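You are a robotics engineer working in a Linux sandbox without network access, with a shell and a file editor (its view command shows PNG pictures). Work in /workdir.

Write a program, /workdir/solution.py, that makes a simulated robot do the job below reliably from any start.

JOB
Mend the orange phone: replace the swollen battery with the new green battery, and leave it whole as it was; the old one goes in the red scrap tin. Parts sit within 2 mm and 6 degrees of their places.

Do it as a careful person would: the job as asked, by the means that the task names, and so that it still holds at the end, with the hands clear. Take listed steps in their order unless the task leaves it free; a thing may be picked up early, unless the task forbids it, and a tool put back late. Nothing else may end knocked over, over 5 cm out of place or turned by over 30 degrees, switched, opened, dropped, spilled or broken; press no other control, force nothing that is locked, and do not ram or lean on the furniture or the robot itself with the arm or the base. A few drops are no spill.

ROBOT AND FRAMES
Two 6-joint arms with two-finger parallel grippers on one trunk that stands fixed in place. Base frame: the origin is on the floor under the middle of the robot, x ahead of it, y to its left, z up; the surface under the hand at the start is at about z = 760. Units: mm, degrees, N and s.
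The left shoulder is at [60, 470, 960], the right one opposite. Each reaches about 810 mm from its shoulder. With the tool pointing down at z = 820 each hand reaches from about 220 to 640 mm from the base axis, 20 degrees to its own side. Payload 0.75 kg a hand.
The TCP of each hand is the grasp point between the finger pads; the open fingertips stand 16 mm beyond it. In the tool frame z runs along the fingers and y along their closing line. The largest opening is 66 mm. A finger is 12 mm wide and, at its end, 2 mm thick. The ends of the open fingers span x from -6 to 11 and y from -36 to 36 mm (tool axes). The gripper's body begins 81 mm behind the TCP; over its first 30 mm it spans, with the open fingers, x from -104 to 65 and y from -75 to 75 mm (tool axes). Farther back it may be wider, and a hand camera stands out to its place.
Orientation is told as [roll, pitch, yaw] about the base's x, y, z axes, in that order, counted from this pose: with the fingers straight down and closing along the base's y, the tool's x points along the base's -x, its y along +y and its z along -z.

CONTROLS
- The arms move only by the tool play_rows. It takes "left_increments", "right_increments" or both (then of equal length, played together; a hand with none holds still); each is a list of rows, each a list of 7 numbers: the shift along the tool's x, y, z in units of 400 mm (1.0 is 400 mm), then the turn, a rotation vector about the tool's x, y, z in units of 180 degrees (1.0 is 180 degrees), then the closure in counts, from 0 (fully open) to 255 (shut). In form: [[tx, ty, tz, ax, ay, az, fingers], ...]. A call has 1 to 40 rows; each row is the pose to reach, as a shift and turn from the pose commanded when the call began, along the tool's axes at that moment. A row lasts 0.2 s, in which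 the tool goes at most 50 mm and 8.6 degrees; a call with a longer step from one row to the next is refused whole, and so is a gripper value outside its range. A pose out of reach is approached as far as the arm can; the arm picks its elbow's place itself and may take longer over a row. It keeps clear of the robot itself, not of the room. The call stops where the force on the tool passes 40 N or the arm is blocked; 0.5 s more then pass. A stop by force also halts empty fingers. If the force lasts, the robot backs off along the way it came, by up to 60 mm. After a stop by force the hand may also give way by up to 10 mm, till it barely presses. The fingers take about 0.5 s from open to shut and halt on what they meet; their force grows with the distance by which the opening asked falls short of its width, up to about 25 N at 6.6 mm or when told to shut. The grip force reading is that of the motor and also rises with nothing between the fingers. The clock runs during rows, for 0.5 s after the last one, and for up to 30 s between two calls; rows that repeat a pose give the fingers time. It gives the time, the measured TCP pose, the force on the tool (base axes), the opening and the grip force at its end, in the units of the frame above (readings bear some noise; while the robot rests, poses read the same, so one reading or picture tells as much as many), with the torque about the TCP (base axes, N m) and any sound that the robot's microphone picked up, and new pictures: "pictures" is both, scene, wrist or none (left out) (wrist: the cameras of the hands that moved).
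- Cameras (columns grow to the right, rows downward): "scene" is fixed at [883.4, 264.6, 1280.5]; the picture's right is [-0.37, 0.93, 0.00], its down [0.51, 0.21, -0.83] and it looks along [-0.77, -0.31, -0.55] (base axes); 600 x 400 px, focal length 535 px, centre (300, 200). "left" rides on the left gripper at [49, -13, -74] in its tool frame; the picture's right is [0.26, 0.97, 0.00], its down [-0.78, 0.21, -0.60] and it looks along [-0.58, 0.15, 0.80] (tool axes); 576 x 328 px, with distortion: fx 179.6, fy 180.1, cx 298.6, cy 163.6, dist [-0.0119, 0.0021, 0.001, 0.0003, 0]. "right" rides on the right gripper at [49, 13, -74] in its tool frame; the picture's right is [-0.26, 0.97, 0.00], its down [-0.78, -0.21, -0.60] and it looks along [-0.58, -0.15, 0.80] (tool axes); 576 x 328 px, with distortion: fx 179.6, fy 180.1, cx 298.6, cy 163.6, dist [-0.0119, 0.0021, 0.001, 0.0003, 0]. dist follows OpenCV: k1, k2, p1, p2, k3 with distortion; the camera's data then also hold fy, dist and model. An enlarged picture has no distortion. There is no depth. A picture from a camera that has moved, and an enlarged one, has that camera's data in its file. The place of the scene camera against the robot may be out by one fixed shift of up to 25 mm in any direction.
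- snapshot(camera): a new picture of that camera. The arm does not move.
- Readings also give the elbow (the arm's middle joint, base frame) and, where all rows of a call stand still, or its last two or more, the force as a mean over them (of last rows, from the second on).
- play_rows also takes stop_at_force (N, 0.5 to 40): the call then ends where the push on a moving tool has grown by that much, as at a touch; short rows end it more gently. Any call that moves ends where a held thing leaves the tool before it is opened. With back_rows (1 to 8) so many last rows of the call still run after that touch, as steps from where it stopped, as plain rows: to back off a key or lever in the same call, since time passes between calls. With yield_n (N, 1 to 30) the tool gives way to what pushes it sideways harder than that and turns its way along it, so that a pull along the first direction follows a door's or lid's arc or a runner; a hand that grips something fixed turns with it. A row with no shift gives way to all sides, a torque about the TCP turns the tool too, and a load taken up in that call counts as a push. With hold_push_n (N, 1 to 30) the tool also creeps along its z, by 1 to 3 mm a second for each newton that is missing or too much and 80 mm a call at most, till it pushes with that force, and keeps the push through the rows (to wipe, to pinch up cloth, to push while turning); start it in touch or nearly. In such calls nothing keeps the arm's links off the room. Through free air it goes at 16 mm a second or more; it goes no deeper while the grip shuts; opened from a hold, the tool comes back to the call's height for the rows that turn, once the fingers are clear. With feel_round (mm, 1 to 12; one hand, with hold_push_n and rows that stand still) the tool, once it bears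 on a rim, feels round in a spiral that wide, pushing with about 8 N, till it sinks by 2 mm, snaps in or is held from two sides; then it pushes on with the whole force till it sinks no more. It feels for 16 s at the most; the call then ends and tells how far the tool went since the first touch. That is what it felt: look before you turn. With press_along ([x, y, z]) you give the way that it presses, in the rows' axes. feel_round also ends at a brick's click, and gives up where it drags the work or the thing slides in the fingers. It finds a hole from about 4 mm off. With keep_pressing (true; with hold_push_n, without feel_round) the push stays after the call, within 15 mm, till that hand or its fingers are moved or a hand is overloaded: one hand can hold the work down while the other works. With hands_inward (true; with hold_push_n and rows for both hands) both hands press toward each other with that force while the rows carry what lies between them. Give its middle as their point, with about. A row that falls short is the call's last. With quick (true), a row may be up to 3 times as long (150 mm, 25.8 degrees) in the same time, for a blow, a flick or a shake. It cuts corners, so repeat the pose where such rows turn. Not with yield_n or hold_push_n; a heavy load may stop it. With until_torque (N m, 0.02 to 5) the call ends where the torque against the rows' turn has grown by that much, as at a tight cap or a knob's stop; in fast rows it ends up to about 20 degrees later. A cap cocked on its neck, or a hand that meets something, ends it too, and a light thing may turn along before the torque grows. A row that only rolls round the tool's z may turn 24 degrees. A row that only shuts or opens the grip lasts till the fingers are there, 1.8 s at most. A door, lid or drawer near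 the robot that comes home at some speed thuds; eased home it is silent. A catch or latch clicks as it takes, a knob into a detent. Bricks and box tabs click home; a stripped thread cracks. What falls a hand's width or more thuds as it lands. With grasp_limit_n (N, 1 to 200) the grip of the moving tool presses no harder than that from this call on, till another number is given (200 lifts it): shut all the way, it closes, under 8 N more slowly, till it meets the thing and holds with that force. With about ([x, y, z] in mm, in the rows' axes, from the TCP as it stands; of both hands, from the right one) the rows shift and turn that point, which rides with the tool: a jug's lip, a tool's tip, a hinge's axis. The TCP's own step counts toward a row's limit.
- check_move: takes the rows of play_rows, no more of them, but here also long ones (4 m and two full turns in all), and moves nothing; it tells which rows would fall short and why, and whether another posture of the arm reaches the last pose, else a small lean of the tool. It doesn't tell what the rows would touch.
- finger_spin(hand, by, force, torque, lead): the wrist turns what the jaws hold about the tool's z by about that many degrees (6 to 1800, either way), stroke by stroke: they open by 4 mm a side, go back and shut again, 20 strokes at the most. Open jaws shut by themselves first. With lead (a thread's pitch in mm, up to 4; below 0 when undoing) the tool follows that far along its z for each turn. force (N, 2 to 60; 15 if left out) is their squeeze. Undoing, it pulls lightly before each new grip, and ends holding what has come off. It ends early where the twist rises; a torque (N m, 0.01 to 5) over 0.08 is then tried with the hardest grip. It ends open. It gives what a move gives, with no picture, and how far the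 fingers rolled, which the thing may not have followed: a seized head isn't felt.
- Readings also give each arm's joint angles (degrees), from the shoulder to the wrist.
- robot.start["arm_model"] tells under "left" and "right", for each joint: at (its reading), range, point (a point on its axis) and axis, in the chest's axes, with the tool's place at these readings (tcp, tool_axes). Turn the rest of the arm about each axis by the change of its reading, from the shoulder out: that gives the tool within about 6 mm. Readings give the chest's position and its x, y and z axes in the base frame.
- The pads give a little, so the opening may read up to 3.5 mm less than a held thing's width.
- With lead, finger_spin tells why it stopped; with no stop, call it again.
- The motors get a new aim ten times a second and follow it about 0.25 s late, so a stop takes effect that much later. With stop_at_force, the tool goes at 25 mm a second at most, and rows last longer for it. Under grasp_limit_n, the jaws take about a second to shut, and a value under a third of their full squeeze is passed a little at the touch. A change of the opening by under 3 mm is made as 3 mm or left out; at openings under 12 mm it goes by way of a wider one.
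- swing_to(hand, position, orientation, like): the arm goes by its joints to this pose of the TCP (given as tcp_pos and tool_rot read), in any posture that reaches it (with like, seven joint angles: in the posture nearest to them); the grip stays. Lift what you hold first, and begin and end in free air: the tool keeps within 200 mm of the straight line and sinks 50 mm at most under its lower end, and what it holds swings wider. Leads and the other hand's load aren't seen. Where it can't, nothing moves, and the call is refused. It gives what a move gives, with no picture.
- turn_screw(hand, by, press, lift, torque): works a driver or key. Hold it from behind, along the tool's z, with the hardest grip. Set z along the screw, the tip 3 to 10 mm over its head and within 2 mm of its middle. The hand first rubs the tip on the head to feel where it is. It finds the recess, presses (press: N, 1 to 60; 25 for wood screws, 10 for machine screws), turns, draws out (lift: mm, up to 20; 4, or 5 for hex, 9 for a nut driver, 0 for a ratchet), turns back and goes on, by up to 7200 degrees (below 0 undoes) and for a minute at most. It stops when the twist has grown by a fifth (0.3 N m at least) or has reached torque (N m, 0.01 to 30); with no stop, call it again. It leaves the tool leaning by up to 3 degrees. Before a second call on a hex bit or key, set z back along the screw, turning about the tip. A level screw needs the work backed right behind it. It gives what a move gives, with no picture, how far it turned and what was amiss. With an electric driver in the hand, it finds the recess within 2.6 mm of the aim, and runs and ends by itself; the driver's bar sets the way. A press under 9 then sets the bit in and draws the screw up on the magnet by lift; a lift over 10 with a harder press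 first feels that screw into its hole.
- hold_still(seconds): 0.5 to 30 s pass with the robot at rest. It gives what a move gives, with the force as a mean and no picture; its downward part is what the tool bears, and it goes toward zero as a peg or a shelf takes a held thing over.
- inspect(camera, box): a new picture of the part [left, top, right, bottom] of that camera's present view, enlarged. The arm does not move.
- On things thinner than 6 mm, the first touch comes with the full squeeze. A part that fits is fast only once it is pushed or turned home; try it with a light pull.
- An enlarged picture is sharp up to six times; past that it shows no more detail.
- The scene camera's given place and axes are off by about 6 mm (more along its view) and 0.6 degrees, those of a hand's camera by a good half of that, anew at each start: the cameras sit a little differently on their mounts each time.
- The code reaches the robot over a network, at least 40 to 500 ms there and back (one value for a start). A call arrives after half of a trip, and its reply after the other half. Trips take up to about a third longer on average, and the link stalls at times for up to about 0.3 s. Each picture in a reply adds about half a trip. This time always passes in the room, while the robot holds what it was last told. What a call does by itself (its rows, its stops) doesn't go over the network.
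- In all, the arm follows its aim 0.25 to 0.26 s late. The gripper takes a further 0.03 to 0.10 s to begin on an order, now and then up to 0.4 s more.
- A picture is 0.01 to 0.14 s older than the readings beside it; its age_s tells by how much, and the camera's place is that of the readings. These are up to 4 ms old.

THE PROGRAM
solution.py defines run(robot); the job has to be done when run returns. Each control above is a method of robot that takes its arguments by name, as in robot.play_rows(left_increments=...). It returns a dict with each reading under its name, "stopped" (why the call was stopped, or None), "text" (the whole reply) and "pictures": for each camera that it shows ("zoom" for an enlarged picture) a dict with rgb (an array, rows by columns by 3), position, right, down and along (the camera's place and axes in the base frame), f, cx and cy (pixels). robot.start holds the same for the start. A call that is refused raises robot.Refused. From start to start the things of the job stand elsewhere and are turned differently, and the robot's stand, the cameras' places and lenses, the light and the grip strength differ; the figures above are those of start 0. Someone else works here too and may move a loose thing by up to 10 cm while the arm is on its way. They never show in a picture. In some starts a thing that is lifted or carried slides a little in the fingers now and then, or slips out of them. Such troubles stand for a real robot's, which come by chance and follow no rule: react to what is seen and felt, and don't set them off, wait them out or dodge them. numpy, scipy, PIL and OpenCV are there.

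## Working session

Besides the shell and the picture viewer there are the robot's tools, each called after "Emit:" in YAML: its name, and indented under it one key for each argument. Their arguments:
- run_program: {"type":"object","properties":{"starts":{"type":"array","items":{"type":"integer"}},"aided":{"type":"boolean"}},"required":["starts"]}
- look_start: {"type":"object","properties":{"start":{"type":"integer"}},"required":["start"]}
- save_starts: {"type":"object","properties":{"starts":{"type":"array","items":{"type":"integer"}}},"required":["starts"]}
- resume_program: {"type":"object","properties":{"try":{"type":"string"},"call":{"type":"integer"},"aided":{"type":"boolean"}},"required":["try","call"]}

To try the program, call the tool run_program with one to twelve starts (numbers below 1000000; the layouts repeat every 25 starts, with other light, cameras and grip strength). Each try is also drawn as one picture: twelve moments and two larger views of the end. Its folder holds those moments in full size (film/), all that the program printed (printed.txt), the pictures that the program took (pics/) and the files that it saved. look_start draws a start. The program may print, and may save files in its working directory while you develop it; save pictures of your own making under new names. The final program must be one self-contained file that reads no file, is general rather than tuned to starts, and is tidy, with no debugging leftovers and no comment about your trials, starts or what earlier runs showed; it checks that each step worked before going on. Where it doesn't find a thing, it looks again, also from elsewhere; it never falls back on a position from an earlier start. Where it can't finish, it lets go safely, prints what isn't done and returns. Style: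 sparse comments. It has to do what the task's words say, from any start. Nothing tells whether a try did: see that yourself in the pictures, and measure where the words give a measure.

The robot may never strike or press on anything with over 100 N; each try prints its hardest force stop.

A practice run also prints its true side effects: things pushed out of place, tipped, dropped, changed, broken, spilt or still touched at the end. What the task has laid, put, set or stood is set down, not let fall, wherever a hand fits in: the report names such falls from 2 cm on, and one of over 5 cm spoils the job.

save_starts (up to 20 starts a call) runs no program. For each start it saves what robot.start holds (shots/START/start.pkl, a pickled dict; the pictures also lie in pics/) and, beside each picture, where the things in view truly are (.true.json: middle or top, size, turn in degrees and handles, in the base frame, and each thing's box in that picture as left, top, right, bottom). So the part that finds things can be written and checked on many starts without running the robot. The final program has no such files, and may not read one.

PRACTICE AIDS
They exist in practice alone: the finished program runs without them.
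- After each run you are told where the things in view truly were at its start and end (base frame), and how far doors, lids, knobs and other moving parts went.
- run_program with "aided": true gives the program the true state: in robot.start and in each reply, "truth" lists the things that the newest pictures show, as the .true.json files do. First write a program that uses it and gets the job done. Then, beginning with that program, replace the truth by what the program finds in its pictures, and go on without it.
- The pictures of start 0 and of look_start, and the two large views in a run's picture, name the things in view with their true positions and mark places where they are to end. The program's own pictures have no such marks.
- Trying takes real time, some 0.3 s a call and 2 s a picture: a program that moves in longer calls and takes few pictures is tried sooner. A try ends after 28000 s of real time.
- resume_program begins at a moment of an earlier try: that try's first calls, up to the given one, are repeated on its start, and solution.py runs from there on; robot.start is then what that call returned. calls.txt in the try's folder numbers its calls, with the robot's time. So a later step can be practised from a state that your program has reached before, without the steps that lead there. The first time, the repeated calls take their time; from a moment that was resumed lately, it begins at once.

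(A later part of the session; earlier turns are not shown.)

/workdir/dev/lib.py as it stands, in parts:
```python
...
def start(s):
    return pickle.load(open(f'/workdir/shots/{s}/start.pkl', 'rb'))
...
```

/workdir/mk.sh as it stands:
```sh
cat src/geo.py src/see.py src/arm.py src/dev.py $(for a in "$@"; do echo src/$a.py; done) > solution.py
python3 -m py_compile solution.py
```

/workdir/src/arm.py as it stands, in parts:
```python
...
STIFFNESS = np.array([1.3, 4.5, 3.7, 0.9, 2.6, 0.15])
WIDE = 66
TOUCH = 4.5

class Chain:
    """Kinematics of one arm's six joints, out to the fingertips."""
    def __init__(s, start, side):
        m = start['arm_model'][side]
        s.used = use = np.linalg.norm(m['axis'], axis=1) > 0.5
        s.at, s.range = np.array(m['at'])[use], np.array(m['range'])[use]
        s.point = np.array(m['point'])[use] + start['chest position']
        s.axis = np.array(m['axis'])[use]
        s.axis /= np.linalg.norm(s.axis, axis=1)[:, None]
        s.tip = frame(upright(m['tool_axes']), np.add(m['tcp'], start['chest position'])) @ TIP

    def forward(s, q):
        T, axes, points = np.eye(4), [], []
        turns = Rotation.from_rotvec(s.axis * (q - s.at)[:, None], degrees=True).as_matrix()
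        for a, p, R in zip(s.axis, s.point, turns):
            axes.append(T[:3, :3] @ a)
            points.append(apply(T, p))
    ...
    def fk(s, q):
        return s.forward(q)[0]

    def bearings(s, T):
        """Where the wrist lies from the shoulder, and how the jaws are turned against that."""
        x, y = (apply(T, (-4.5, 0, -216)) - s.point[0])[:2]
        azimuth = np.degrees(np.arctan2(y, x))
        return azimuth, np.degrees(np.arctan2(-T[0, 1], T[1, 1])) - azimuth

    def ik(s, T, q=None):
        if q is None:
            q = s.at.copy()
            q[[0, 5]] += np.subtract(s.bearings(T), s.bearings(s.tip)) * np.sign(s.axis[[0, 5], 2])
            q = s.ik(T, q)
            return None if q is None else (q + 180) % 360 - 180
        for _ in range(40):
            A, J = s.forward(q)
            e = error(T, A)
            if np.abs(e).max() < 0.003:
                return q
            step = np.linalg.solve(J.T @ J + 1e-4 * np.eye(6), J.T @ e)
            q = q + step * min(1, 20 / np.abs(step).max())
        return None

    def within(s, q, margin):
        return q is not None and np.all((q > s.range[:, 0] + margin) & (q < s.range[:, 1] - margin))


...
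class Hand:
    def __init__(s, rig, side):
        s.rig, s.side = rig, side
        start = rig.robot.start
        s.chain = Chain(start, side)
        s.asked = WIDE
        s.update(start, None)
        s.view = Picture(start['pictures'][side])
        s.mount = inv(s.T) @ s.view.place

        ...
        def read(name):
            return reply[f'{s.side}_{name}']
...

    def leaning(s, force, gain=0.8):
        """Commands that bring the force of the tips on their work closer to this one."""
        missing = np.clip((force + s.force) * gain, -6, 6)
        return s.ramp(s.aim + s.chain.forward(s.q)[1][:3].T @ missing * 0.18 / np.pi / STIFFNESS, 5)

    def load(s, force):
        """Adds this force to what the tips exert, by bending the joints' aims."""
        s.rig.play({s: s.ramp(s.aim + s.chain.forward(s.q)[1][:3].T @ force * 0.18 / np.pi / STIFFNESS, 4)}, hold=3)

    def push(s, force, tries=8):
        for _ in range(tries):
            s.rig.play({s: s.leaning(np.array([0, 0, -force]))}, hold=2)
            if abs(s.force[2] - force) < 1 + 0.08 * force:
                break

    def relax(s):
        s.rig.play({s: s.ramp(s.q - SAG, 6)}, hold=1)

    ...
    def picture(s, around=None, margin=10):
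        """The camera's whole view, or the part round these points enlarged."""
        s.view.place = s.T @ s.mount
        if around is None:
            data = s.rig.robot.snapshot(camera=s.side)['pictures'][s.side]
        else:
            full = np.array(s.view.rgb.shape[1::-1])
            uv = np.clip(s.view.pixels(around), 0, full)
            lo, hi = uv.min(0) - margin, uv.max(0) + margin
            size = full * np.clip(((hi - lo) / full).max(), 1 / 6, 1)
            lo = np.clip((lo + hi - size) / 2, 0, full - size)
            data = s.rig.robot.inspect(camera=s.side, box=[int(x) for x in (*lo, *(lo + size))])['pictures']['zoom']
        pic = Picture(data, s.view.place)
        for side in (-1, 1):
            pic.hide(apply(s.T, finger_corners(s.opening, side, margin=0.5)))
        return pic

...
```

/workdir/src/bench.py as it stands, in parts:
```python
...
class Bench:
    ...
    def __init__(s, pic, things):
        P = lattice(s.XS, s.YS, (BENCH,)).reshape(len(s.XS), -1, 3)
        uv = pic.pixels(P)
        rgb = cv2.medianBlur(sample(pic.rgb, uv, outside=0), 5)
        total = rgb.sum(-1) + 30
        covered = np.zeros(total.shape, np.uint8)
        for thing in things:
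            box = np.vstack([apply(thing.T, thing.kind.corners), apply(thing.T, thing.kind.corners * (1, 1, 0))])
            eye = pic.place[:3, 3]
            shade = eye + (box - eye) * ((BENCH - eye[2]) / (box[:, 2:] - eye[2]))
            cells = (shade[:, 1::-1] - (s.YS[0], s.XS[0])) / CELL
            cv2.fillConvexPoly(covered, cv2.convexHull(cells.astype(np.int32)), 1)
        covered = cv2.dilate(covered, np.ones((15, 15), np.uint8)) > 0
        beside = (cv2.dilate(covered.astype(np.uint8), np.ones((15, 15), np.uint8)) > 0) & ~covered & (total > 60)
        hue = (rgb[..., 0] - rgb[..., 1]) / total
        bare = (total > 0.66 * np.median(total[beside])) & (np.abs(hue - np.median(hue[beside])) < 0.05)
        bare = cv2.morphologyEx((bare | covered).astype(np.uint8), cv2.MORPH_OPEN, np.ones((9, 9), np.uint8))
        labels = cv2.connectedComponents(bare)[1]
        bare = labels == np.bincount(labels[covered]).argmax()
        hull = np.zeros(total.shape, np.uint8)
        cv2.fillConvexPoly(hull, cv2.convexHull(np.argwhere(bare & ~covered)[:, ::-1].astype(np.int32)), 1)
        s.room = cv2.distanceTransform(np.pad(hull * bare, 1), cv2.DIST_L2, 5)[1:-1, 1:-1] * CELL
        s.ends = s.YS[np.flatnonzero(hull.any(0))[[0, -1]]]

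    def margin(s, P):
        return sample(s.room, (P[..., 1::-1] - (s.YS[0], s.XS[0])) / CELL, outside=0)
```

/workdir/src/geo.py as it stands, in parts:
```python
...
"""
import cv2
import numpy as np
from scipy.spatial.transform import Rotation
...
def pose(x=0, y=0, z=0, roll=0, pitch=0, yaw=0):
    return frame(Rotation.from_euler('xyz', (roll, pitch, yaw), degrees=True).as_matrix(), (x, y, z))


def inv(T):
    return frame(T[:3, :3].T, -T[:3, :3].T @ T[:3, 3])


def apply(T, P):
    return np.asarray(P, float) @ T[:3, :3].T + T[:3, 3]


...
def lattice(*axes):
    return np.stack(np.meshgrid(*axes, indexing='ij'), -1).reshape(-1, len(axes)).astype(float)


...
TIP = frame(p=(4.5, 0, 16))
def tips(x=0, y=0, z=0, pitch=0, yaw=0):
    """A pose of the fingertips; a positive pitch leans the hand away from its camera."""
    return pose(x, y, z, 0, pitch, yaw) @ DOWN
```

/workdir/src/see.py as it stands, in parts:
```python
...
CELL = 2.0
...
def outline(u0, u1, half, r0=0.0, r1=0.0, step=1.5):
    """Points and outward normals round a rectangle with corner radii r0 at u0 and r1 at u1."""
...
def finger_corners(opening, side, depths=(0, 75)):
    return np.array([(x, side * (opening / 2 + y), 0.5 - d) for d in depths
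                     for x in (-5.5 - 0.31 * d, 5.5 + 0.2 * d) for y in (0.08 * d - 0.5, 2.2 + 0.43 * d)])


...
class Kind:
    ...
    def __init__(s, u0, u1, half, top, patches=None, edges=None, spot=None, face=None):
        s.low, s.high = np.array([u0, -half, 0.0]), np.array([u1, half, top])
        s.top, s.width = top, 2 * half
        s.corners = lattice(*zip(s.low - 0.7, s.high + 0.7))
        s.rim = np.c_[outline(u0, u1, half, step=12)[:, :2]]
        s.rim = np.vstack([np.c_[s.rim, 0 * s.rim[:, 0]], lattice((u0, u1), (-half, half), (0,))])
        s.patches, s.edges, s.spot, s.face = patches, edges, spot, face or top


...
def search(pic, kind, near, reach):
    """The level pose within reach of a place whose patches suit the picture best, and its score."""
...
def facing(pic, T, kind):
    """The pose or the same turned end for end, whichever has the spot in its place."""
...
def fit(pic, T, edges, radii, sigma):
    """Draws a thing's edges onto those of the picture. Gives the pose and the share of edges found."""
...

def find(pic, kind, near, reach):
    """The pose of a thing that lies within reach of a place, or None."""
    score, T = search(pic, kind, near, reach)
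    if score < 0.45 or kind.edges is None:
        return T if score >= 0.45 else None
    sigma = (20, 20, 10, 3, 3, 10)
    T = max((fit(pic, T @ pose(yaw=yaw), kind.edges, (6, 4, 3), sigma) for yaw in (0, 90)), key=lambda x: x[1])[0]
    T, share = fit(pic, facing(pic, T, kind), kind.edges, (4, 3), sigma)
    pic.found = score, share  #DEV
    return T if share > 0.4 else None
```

View /workdir/pics/m.png

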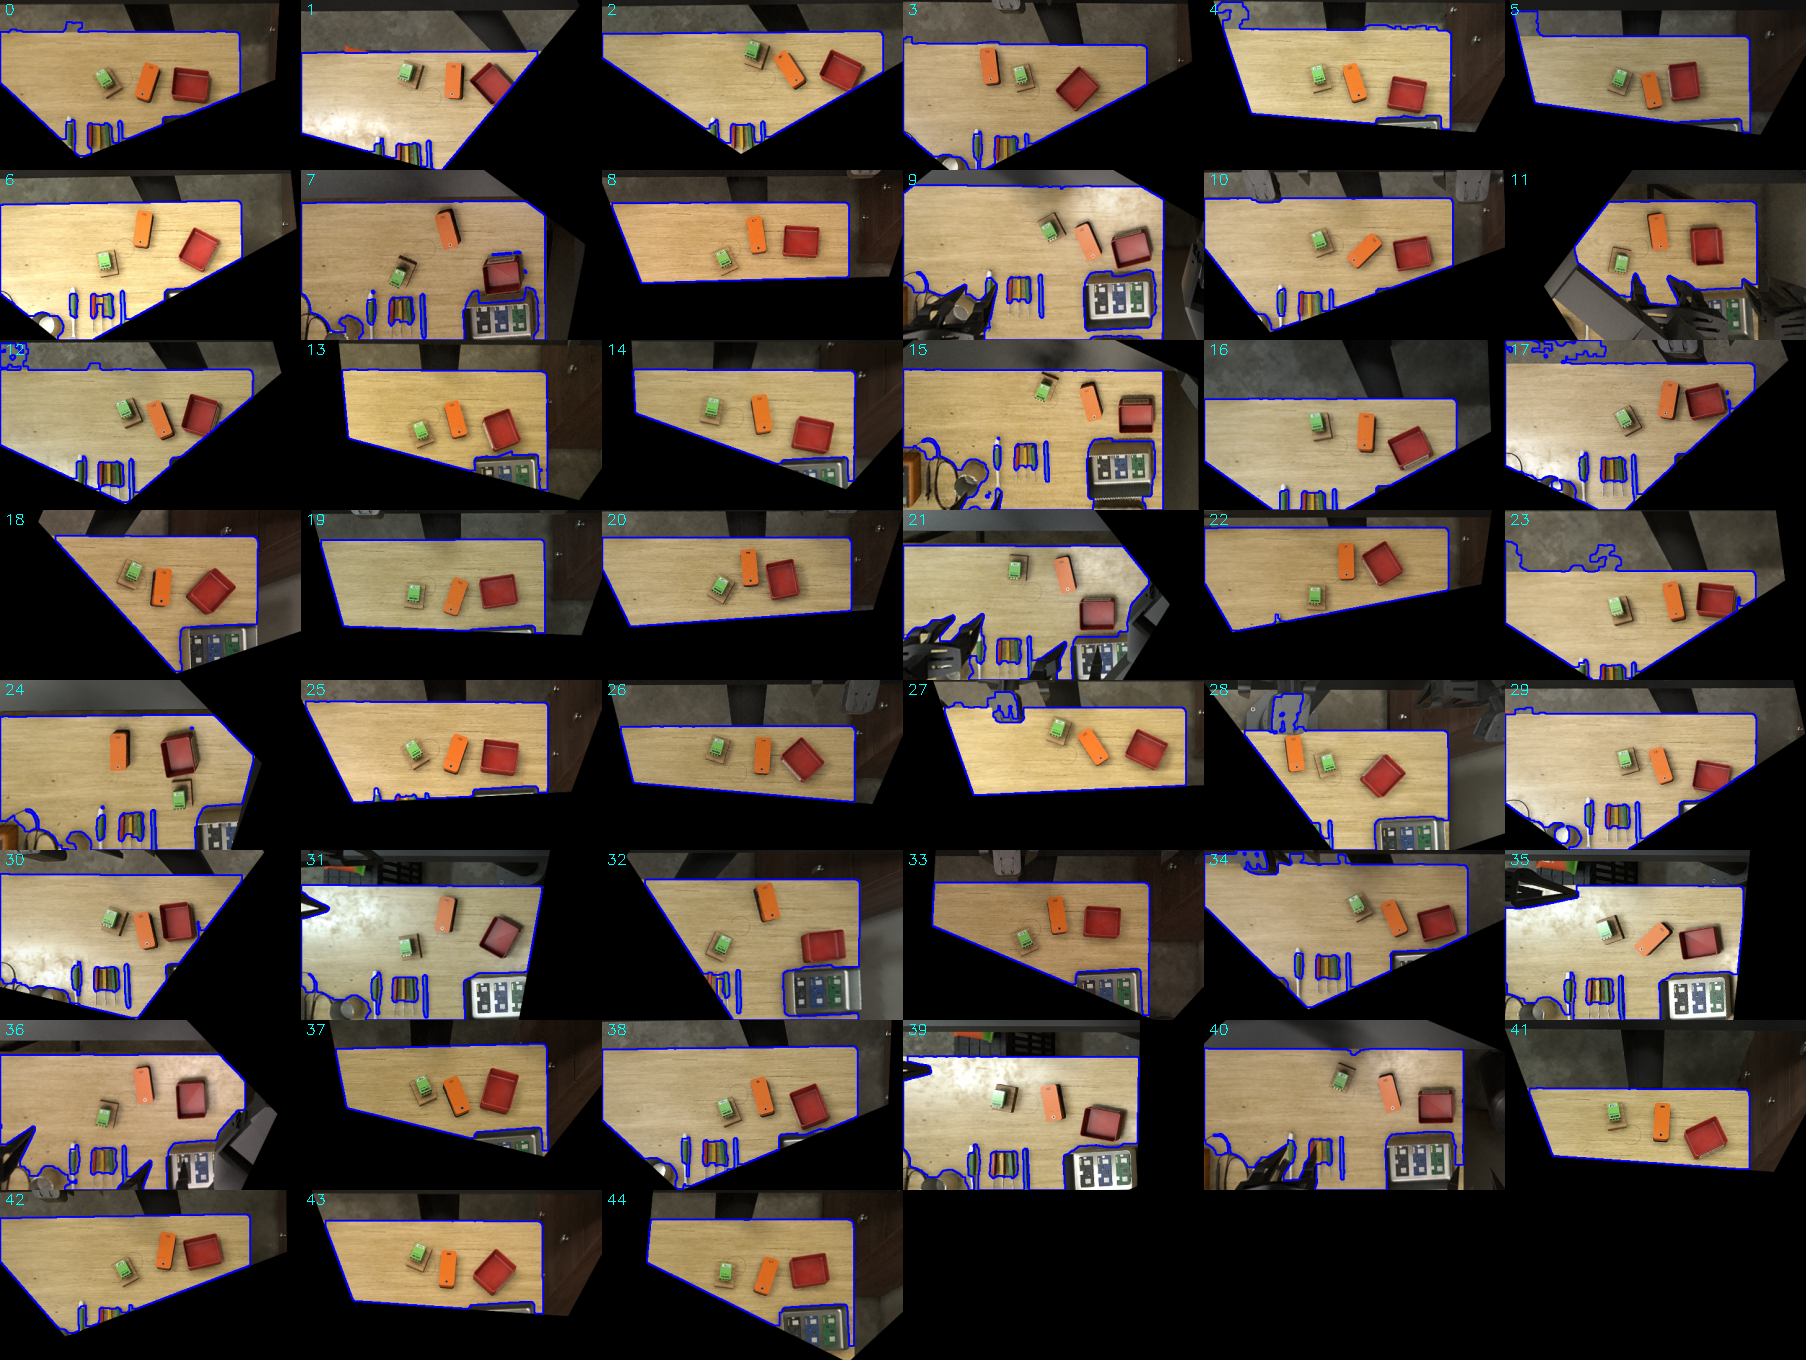

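```bash
cd /workdir && python3 - <<'E'
s=open('src/see.py').read()
s=s.replace('''    T = max((fit(pic, T @ pose(yaw=yaw), kind.edges, (6, 4, 3), sigma) for yaw in (0, 90)), key=lambda x: x[1])[0]
    T, share = fit(pic, facing(pic, T, kind), kind.edges, (4, 3), sigma)
''','''    (T, share), (across, rival) = (fit(pic, T @ pose(yaw=yaw), kind.edges, (6, 4, 3), sigma) for yaw in (0, 90))
    T, share = fit(pic, facing(pic, across if rival > share + 0.15 else T, kind), kind.edges, (4, 3), sigma)
''')
s=s.replace('''def find(pic, kind, near, reach):
    """The pose of a thing that lies within reach of a place, or None."""
    score, T = search(pic, kind, near, reach)
    if score < 0.45 or kind.edges is None:
        return T if score >= 0.45 else None
''','''def find(pic, kind, near, reach, least=0.4):
    """The pose of a thing that lies within reach of a place, or None."""
    score, T = search(pic, kind, near, reach)
    pic.found = score, 0  #DEV
    if score < least or kind.edges is None:
        return T if score >= least else None
''')
s=s.replace('''        s.rim = np.c_[outline(u0, u1, half, step=12)[:, :2]]
        s.rim = np.vstack([np.c_[s.rim, 0 * s.rim[:, 0]], lattice((u0, u1), (-half, half), (0,))])
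''','''        s.sole = lattice(np.linspace(u0, u1, 9), np.linspace(-half, half, 5), (0,))
''')
open('src/see.py','w').write(s)

s=open('src/bench.py').read()
s=s.replace('''        bare = (total > 0.66 * np.median(total[beside])) & (np.abs(hue - np.median(hue[beside])) < 0.05)
''','''        light = total / np.median(total[beside])
        even = cv2.morphologyEx(light, cv2.MORPH_GRADIENT, np.ones((5, 5), np.uint8)) < 0.2
        bare = even & (light > 0.68) & (np.abs(hue - np.median(hue[beside])) < 0.05)
''')
s=s.replace('''        s.ends = s.YS''','''        s.shift = np.zeros(3)
        s.ends = s.YS''')
s=s.replace("(P[..., 1::-1] - (s.YS[0], s.XS[0])) / CELL, outside=0)","((P - s.shift)[..., 1::-1] - (s.YS[0], s.XS[0])) / CELL, outside=0)")
s=s.replace('''(15, 15), np.uint8)) > 0
        beside''','''(17, 17), np.uint8)) > 0
        beside''')
open('src/bench.py','w').write(s)

s=open('src/arm.py').read()
a=s.index("    def bearings(s, T):"); b=s.index("        for _ in range(40):\n            A, J")
s=s[:a]+'''    def posture(s, T):
        """The joint angles in closed form, but for their zeros and signs; None out of reach."""
        x, y, h = T[:3, :3] @ s.wrist + T[:3, 3] - s.point[1]
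        upper, fore = s.links
        chord = math.hypot(x, y, h)
        if not 150 < chord < upper + fore - 1:
            return None
        azimuth, slope = math.atan2(y, x), math.acos(h / chord)
        shoulder = slope - math.acos((upper ** 2 + chord ** 2 - fore ** 2) / (2 * upper * chord))
        elbow = slope + math.acos((fore ** 2 + chord ** 2 - upper ** 2) / (2 * fore * chord))
        c, n, C, N = math.cos(azimuth), math.sin(azimuth), math.cos(elbow), math.sin(elbow)
        R = np.array([[c * C, n * C, -N], [-n, c, 0], [c * N, n * N, C]]) @ T[:3, :3]
        return np.degrees([azimuth, shoulder, elbow - shoulder, math.atan2(R[1, 2], R[0, 2]),
                           math.acos(min(R[2, 2], 1)), math.atan2(R[2, 1], -R[2, 0])])

    def guess(s, T):
        angles = s.posture(T)
        return None if angles is None else (s.at + s.signs * (angles - s.zeros) + 180) % 360 - 180

    def strain(s, T):
        """Near zero for an easy pose, above one near a limit of the arm, infinite at it."""
        q = s.guess(T)
        if not s.within(q, SPARE) or abs(q[3]) > 85 or q[4] < 14:
            return np.inf
        return max(1 - (s.range[1, 1] - q[1] - SPARE[1]) / 18, 0) ** 2 + (q[5] / 150) ** 6 + (q[3] / 70) ** 4

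    def ik(s, T, q=None):
        q = s.guess(T) if q is None else q
        if q is None:
            return None
'''+s[b:]
s=s.replace('''start['chest position'])) @ TIP
''','''start['chest position'])) @ TIP
        middle = s.point[4] + s.axis[4] * ((s.point[5] - s.point[4]) @ s.axis[4])
        s.wrist = apply(inv(s.tip), middle)
        s.links = np.linalg.norm([s.point[2] - s.point[1], middle - s.point[2]], axis=1)
        s.zeros = s.posture(s.tip)
        s.signs = np.sign((s.posture(s.fk(s.at + 2)) - s.zeros + 180) % 360 - 180)
''')
s=s.replace("WIDE = 66\n","SPARE = np.array([10, 4, 5, 10, 5, 12])\nWIDE = 66\n")
a=s.index("    def leaning(s"); b=s.index("    def load(s")
s=s[:a]+s[b:]
a=s.index("    def push(s"); b=s.index("    def relax(s")
s=s[:a]+s[b:]
s=s.replace("s.asked = WIDE\n        s.update","s.asked, s.held, s.grasp = WIDE, None, None\n        s.update")
s=s.replace("finger_corners(s.opening, side, margin=0.5)","finger_corners(s.opening, side)")
open('src/arm.py','w').write(s)
s=open('src/geo.py').read()
s=s.replace("import cv2\n","import math\n\nimport cv2\n")
open('src/geo.py','w').write(s)
E
cat > /tmp/k.py <<'E'
import os; os.environ['SRC']='geo see bench arm'
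exec(open('/workdir/dev/lib.py').read())
import time
for st in (0,7):
  S=start(st)
  for side in ('left','right'):
    c=Chain(S,side); print(c.range.T,c.links,c.wrist,c.signs, S['chest position'])
    rng=np.random.default_rng(0); worst=0
    for k in range(300):
        T=tips(*rng.uniform((280,-100,760),(480,100,830)),rng.uniform(-30,30),rng.uniform(-180,180))
        q=c.guess(T)
        if np.isfinite(c.strain(T)): worst=np.maximum(worst,np.abs(c.ik(T)-q))
    t=time.time(); [c.strain(T) for _ in range(1000)]; print(worst,time.time()-t,'ms')
    for d in (480,500,520,540,550,560,570,580): print(d,c.guess(tips(60+d*.7071,(470-d*.7071)*(1 if side=='left' else -1),763))[1].round(1),np.round(c.strain(tips(60+d*.7071,(470-d*.7071)*(1 if side=='left' else -1),763)),2),end=' | ')
    print()
print([start(s)['chest position'] for s in range(0,45,4)])
E
python3 /tmp/k.py; python3 /tmp/r.py
```

```text
[[-175. -104.    2. -175. -105. -175.]
 [ 175.   70.  178.  175.  126.  175.]] [305.8 300. ] [  -4.6    0.  -215.8] [-1.  1.  1. -1.  1. -1.] [-0.2, 0.0, 959.9]
[0.  0.  0.1 0.1 0.1 0.1] 0.0035393238067626953 ms
480 39.9 0.0 | 500 43.2 0.0 | 520 46.8 0.0 | 540 50.9 0.03 | 550 53.1 0.08 | 560 55.6 0.18 | 570 58.3 0.33 | 580 61.5 0.56 | 
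[[-175. -104.    2. -175. -105. -175.]
 [ 175.   70.  178.  175.  126.  175.]] [305.9 300. ] [  -4.6    0.1 -215.7] [1. 1. 1. 1. 1. 1.] [-0.2, 0.0, 959.9]
[0.  0.  0.1 0.2 0.1 0.1] 0.0035004615783691406 ms
480 39.9 0.0 | 500 43.3 0.0 | 520 46.9 0.0 | 540 50.9 0.03 | 550 53.1 0.08 | 560 55.6 0.18 | 570 58.3 0.33 | 580 61.5 0.57 | 
[[-175. -104.    2. -175. -105. -175.]
 [ 175.   70.  178.  175.  126.  175.]] [305.8 300. ] [  -4.6    0.  -215.7] [-1.  1.  1. -1.  1. -1.] [-0.2, -0.1, 960.1]
[0.  0.  0.  0.1 0.1 0.1] 0.0035178661346435547 ms
480 39.9 0.0 | 500 43.2 0.0 | 520 46.9 0.0 | 540 50.9 0.03 | 550 53.1 0.08 | 560 55.6 0.18 | 570 58.3 0.33 | 580 61.5 0.56 | 
[[-175. -104.    2. -175. -105. -175.]
 [ 175.   70.  178.  175.  126.  175.]] [305.8 300. ] [  -4.5    0.  -215.8] [1. 1. 1. 1. 1. 1.] [-0.2, -0.1, 960.1]
[0.  0.  0.  0.2 0.1 0.1] 0.0035622119903564453 ms
480 40.0 0.0 | 500 43.3 0.0 | 520 46.9 0.0 | 540 50.9 0.03 | 550 53.1 0.08 | 560 55.6 0.18 | 570 58.4 0.33 | 580 61.6 0.57 | 
[[-0.2, 0.0, 959.9], [-0.1, 0.0, 960.1], [-0.1, 0.0, 959.9], [-0.1, -0.1, 960.1], [0.0, -0.1, 960.0], [0.1, -0.1, 959.9], [-0.2, -0.1, 960.1], [0.1, -0.0, 960.2], [0.1, 0.1, 959.9], [0.0, -0.0, 959.9], [0.0, 0.1, 960.0], [0.0, 0.1, 960.0]]
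 0 | phone sc 0.89 sh 0.89 e   -3  -28   -4 y    1 | new sc 1.03 sh 0.98 e    3  -25    0 y    2 | tin sc 0.89 sh 0.00 e   -3  -25    0 y   92 1.3s
 1 | phone sc 0.94 sh 0.71 e   11   -4   -4 y    2 | new sc 1.05 sh 0.72 e   16   -0   -0 y    0 | tin sc 0.83 sh 0.00 e   10   -7    0 y  -87 1.3s
 2 | phone sc 0.89 sh 0.96 e    5    8    3 y    0 | new sc 1.10 sh 0.63 e    4    7    1 y   -0 | tin sc 0.88 sh 0.00 e   -3    4    0 y   91 1.3s
 3 | phone sc 0.86 sh 0.97 e  -15  -18   -6 y   -0 | new sc 1.05 sh 0.82 e  -11  -15   -4 y    1 | tin sc 0.94 sh 0.00 e  -11  -12    0 y   89 1.4s
 4 | phone sc 0.91 sh 0.92 e    1   -8    5 y   -0 | new sc 1.08 sh 0.98 e    2   -8    4 y    0 | tin sc 0.91 sh 0.00 e   -2   -3    0 y   90 1.4s
 5 | phone sc 0.95 sh 0.95 e    6   -7   -8 y    0 | new sc 1.15 sh 0.89 e   10   -7   -4 y   -1 | tin sc 0.93 sh 0.00 e    9   -5    0 y  -92 1.3s
 6 | phone sc 0.90 sh 0.89 e   -2  -22   -4 y   -0 | new sc 1.06 sh 0.73 e    2  -19   -2 y   -0 | tin sc 0.90 sh 0.00 e   -5  -21    0 y  -91 1.3s
 7 | phone sc 0.87 sh 0.86 e    5  -20   -1 y    1 | new sc 1.08 sh 0.93 e   11  -25   -1 y    1 | tin sc 0.90 sh 0.00 e   15  -17    0 y   89 1.3s
 8 | phone sc 0.92 sh 0.96 e    2   -5   -1 y   -1 | new sc 1.03 sh 0.91 e    3   -5   -1 y   -0 | tin sc 0.92 sh 0.00 e    1   -2    0 y   89 1.3s
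 9 | phone sc 0.91 sh 0.88 e   -7  -14    2 y    1 | new sc 1.10 sh 0.88 e   -5  -18   -2 y    2 | tin sc 0.91 sh 0.00 e    0  -11    0 y   90 1.4s
10 | phone sc 0.93 sh 1.00 e   -5   -0    8 y   -0 | new sc 1.10 sh 0.96 e   -7   -4   -1 y    1 | tin sc 0.93 sh 0.00 e  -11    3    0 y   91 1.3s
11 | phone sc 0.87 sh 1.00 e    2   11   -1 y   -0 | new sc 1.10 sh 0.93 e    7   11   -4 y   -0 | tin sc 0.93 sh 0.00 e    3   15    0 y   91 1.3s
12 | phone sc 0.93 sh 0.97 e   -8    9   -4 y   -1 | new sc 1.09 sh 0.80 e   -5    8   -3 y    3 | tin sc 0.90 sh 0.00 e  -10    8    0 y  -89 1.3s
13 | phone sc 0.95 sh 0.96 e   -9   -4   -6 y   -0 | new sc 1.08 sh 0.98 e   -5   -4    0 y   -0 | tin sc 0.87 sh 0.00 e   -8   -2    0 y  -91 1.4s
14 | phone sc 0.83 sh 0.91 e    4    4    6 y    0 | new sc 1.07 sh 0.97 e    4    0    6 y   -0 | tin sc 0.88 sh 0.00 e    1   14    0 y   91 1.3s
15 | phone sc 0.91 sh 0.75 e   -5   -6   -2 y   -1 | new sc 1.10 sh 0.64 e   -8   -5   -1 y    0 | tin sc 0.80 sh 0.00 e   -2  -11    0 y   89 1.3s
16 | phone sc 0.88 sh 0.84 e  -14    8   -3 y   -0 | new sc 1.09 sh 0.87 e  -13    6   -2 y   -2 | tin sc 0.91 sh 0.00 e  -17   10    0 y  -91 1.4s
17 | phone sc 0.93 sh 0.88 e  -25    2    0 y   -1 | new sc 1.07 sh 0.79 e  -21   -1   -3 y    3 | tin sc 0.91 sh 0.00 e  -25    3    0 y   88 1.3s
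18 | phone sc 0.79 sh 0.97 e  -14   20    3 y    0 | new sc 1.05 sh 0.98 e  -16   21   -2 y   -1 | tin sc 0.74 sh 0.00 e  -18   36    0 y  -93 1.3s
19 | phone sc 0.96 sh 0.94 e   -5  -17   -1 y   -0 | new sc 1.14 sh 0.96 e   -6  -20   -6 y    1 | tin sc 0.94 sh 0.00 e   -8  -14    0 y   91 1.3s
20 | phone sc 0.94 sh 0.96 e  -14    5    1 y   -0 | new sc 1.12 sh 0.84 e  -15    4   -4 y   -1 | tin sc 0.94 sh 0.00 e  -15    6    0 y   89 1.3s
21 | phone sc 0.93 sh 0.91 e   18   -9   -6 y    0 | new sc 1.13 sh 0.81 e   17   -8   -2 y   -3 | tin sc 0.90 sh 0.00 e   21   -7    0 y   89 1.3s
22 | phone sc 0.87 sh 0.97 e    6  -14    3 y    0 | new sc 1.09 sh 0.93 e    5  -15   -3 y   -0 | tin sc 0.92 sh 0.00 e    2  -12    0 y  -91 1.4s
23 | phone sc 0.87 sh 0.94 e   -2    5    1 y    0 | new sc 1.01 sh 0.77 e    0   -0   -1 y   -4 | tin sc 0.82 sh 0.00 e   -6    4    0 y   91 1.4s
24 | phone sc 0.82 sh 0.88 e   21  -23   -2 y    2 | new sc 1.04 sh 0.91 e   27  -17   -1 y    2 | tin sc 0.84 sh 0.00 e   23  -21    0 y   90 1.3s
25 | phone sc 0.89 sh 0.92 e  -31   -6   -3 y   -0 | new sc 1.06 sh 0.95 e  -28   -6   -2 y    0 | tin sc 0.84 sh 0.00 e  -29   -3    0 y   92 1.3s
26 | phone sc 0.96 sh 0.96 e   -3   15    0 y   -1 | new sc 1.10 sh 0.93 e   -5   14   -5 y   -0 | tin sc 0.91 sh 0.00 e   -6   17    0 y  -92 1.3s
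27 | phone sc 0.89 sh 0.97 e   -9    8    6 y    0 | new sc 1.11 sh 0.94 e  -12    5   -3 y    1 | tin sc 0.89 sh 0.00 e  -13   12    0 y   91 1.4s
28 | phone sc 0.89 sh 0.96 e    9   -8   -3 y    1 | new sc 1.12 sh 0.88 e   11   -7   -3 y    0 | tin sc 0.93 sh 0.00 e   11   -6    0 y   89 1.4s
29 | phone sc 0.95 sh 0.96 e   -2    9  -12 y    0 | new sc 1.11 sh 0.79 e    5   14   -2 y   -0 | tin sc 0.80 sh 0.00 e    2   11    0 y   90 1.3s
30 | phone sc 0.93 sh 0.84 e  -26  -11   -8 y    0 | new sc 1.07 sh 0.70 e  -22   -4   -1 y    0 | tin sc 0.95 sh 0.00 e  -23   -5    0 y  -92 1.5s
31 | phone sc 0.91 sh 0.67 e   13  -12   -2 y   -1 | new sc 1.14 sh 0.67 e   12  -10   -1 y    1 | tin sc 0.89 sh 0.00 e   13  -17    0 y  -91 1.3s
32 | phone sc 0.77 sh 0.95 e   -7   26    0 y   -0 | new sc 1.09 sh 0.95 e   -5   26   -5 y   -0 | tin sc 0.72 sh 0.00 e   -7   39    0 y   89 1.3s
33 | phone sc 0.86 sh 0.97 e    2   -8   -1 y   -0 | new sc 1.07 sh 0.98 e    4   -9   -1 y   -0 | tin sc 0.93 sh 0.00 e    1   -5    0 y   89 1.3s
34 | phone sc 0.93 sh 0.96 e   -9    1   -2 y    0 | new sc 1.09 sh 0.90 e   -7    2   -2 y    1 | tin sc 0.89 sh 0.00 e  -10    3    0 y   90 1.3s
35 | phone sc 0.95 sh 0.94 e   14  -39   -4 y    0 | new sc 0.94 sh 0.66 e   15  -38    2 y    1 | tin sc 0.91 sh 0.00 e   15  -35    0 y   91 1.3s
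36 | phone sc 0.88 sh 0.94 e   13  -12   -3 y    0 | new sc 1.07 sh 0.86 e   17  -14   -1 y    4 | tin sc 0.93 sh 0.00 e   13  -11    0 y   91 1.4s
37 | phone sc 0.86 sh 0.95 e  -14  -12    2 y    1 | new sc 1.07 sh 0.93 e  -15  -13   -3 y    0 | tin sc 0.77 sh 0.00 e  -26   -6    0 y  -89 1.4s
38 | phone sc 0.92 sh 0.94 e   -8   20    5 y    0 | new sc 1.05 sh 0.96 e  -13   14   -4 y    0 | tin sc 0.90 sh 0.00 e  -16   22    0 y  -91 1.4s
39 | phone sc 0.94 sh 0.87 e   18   -5    8 y   -0 | new sc 0.91 sh 0.83 e   20  -21    1 y   -1 | tin sc 0.92 sh 0.00 e   23  -12    0 y   91 1.4s
40 | phone sc 0.90 sh 0.93 e   33  -17   -2 y    1 | new sc 1.09 sh 0.84 e   31  -19   -0 y    0 | tin sc 0.89 sh 0.00 e   38  -13    0 y   89 1.4s
41 | phone sc 0.93 sh 0.97 e   24  -13    6 y    1 | new sc 1.07 sh 0.96 e   19  -15    0 y    1 | tin sc 0.92 sh 0.00 e   15  -12    0 y  -91 1.3s
42 | phone sc 0.94 sh 0.96 e  -27    5   -8 y   -0 | new sc 1.10 sh 0.94 e  -20    7   -4 y    1 | tin sc 0.91 sh 0.00 e  -25    9    0 y   93 1.3s
43 | phone sc 0.93 sh 0.91 e   -8  -19   -4 y   -0 | new sc 1.06 sh 0.72 e   -7  -19   -2 y   -1 | tin sc 0.90 sh 0.00 e  -10  -18    0 y  -88 1.3s
44 | phone sc 0.93 sh 0.92 e   -4   10    4 y    0 | new sc 1.09 sh 1.00 e   -2   10    4 y    0 | tin sc 0.93 sh 0.00 e   -8   14    0 y   91 1.3s
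```

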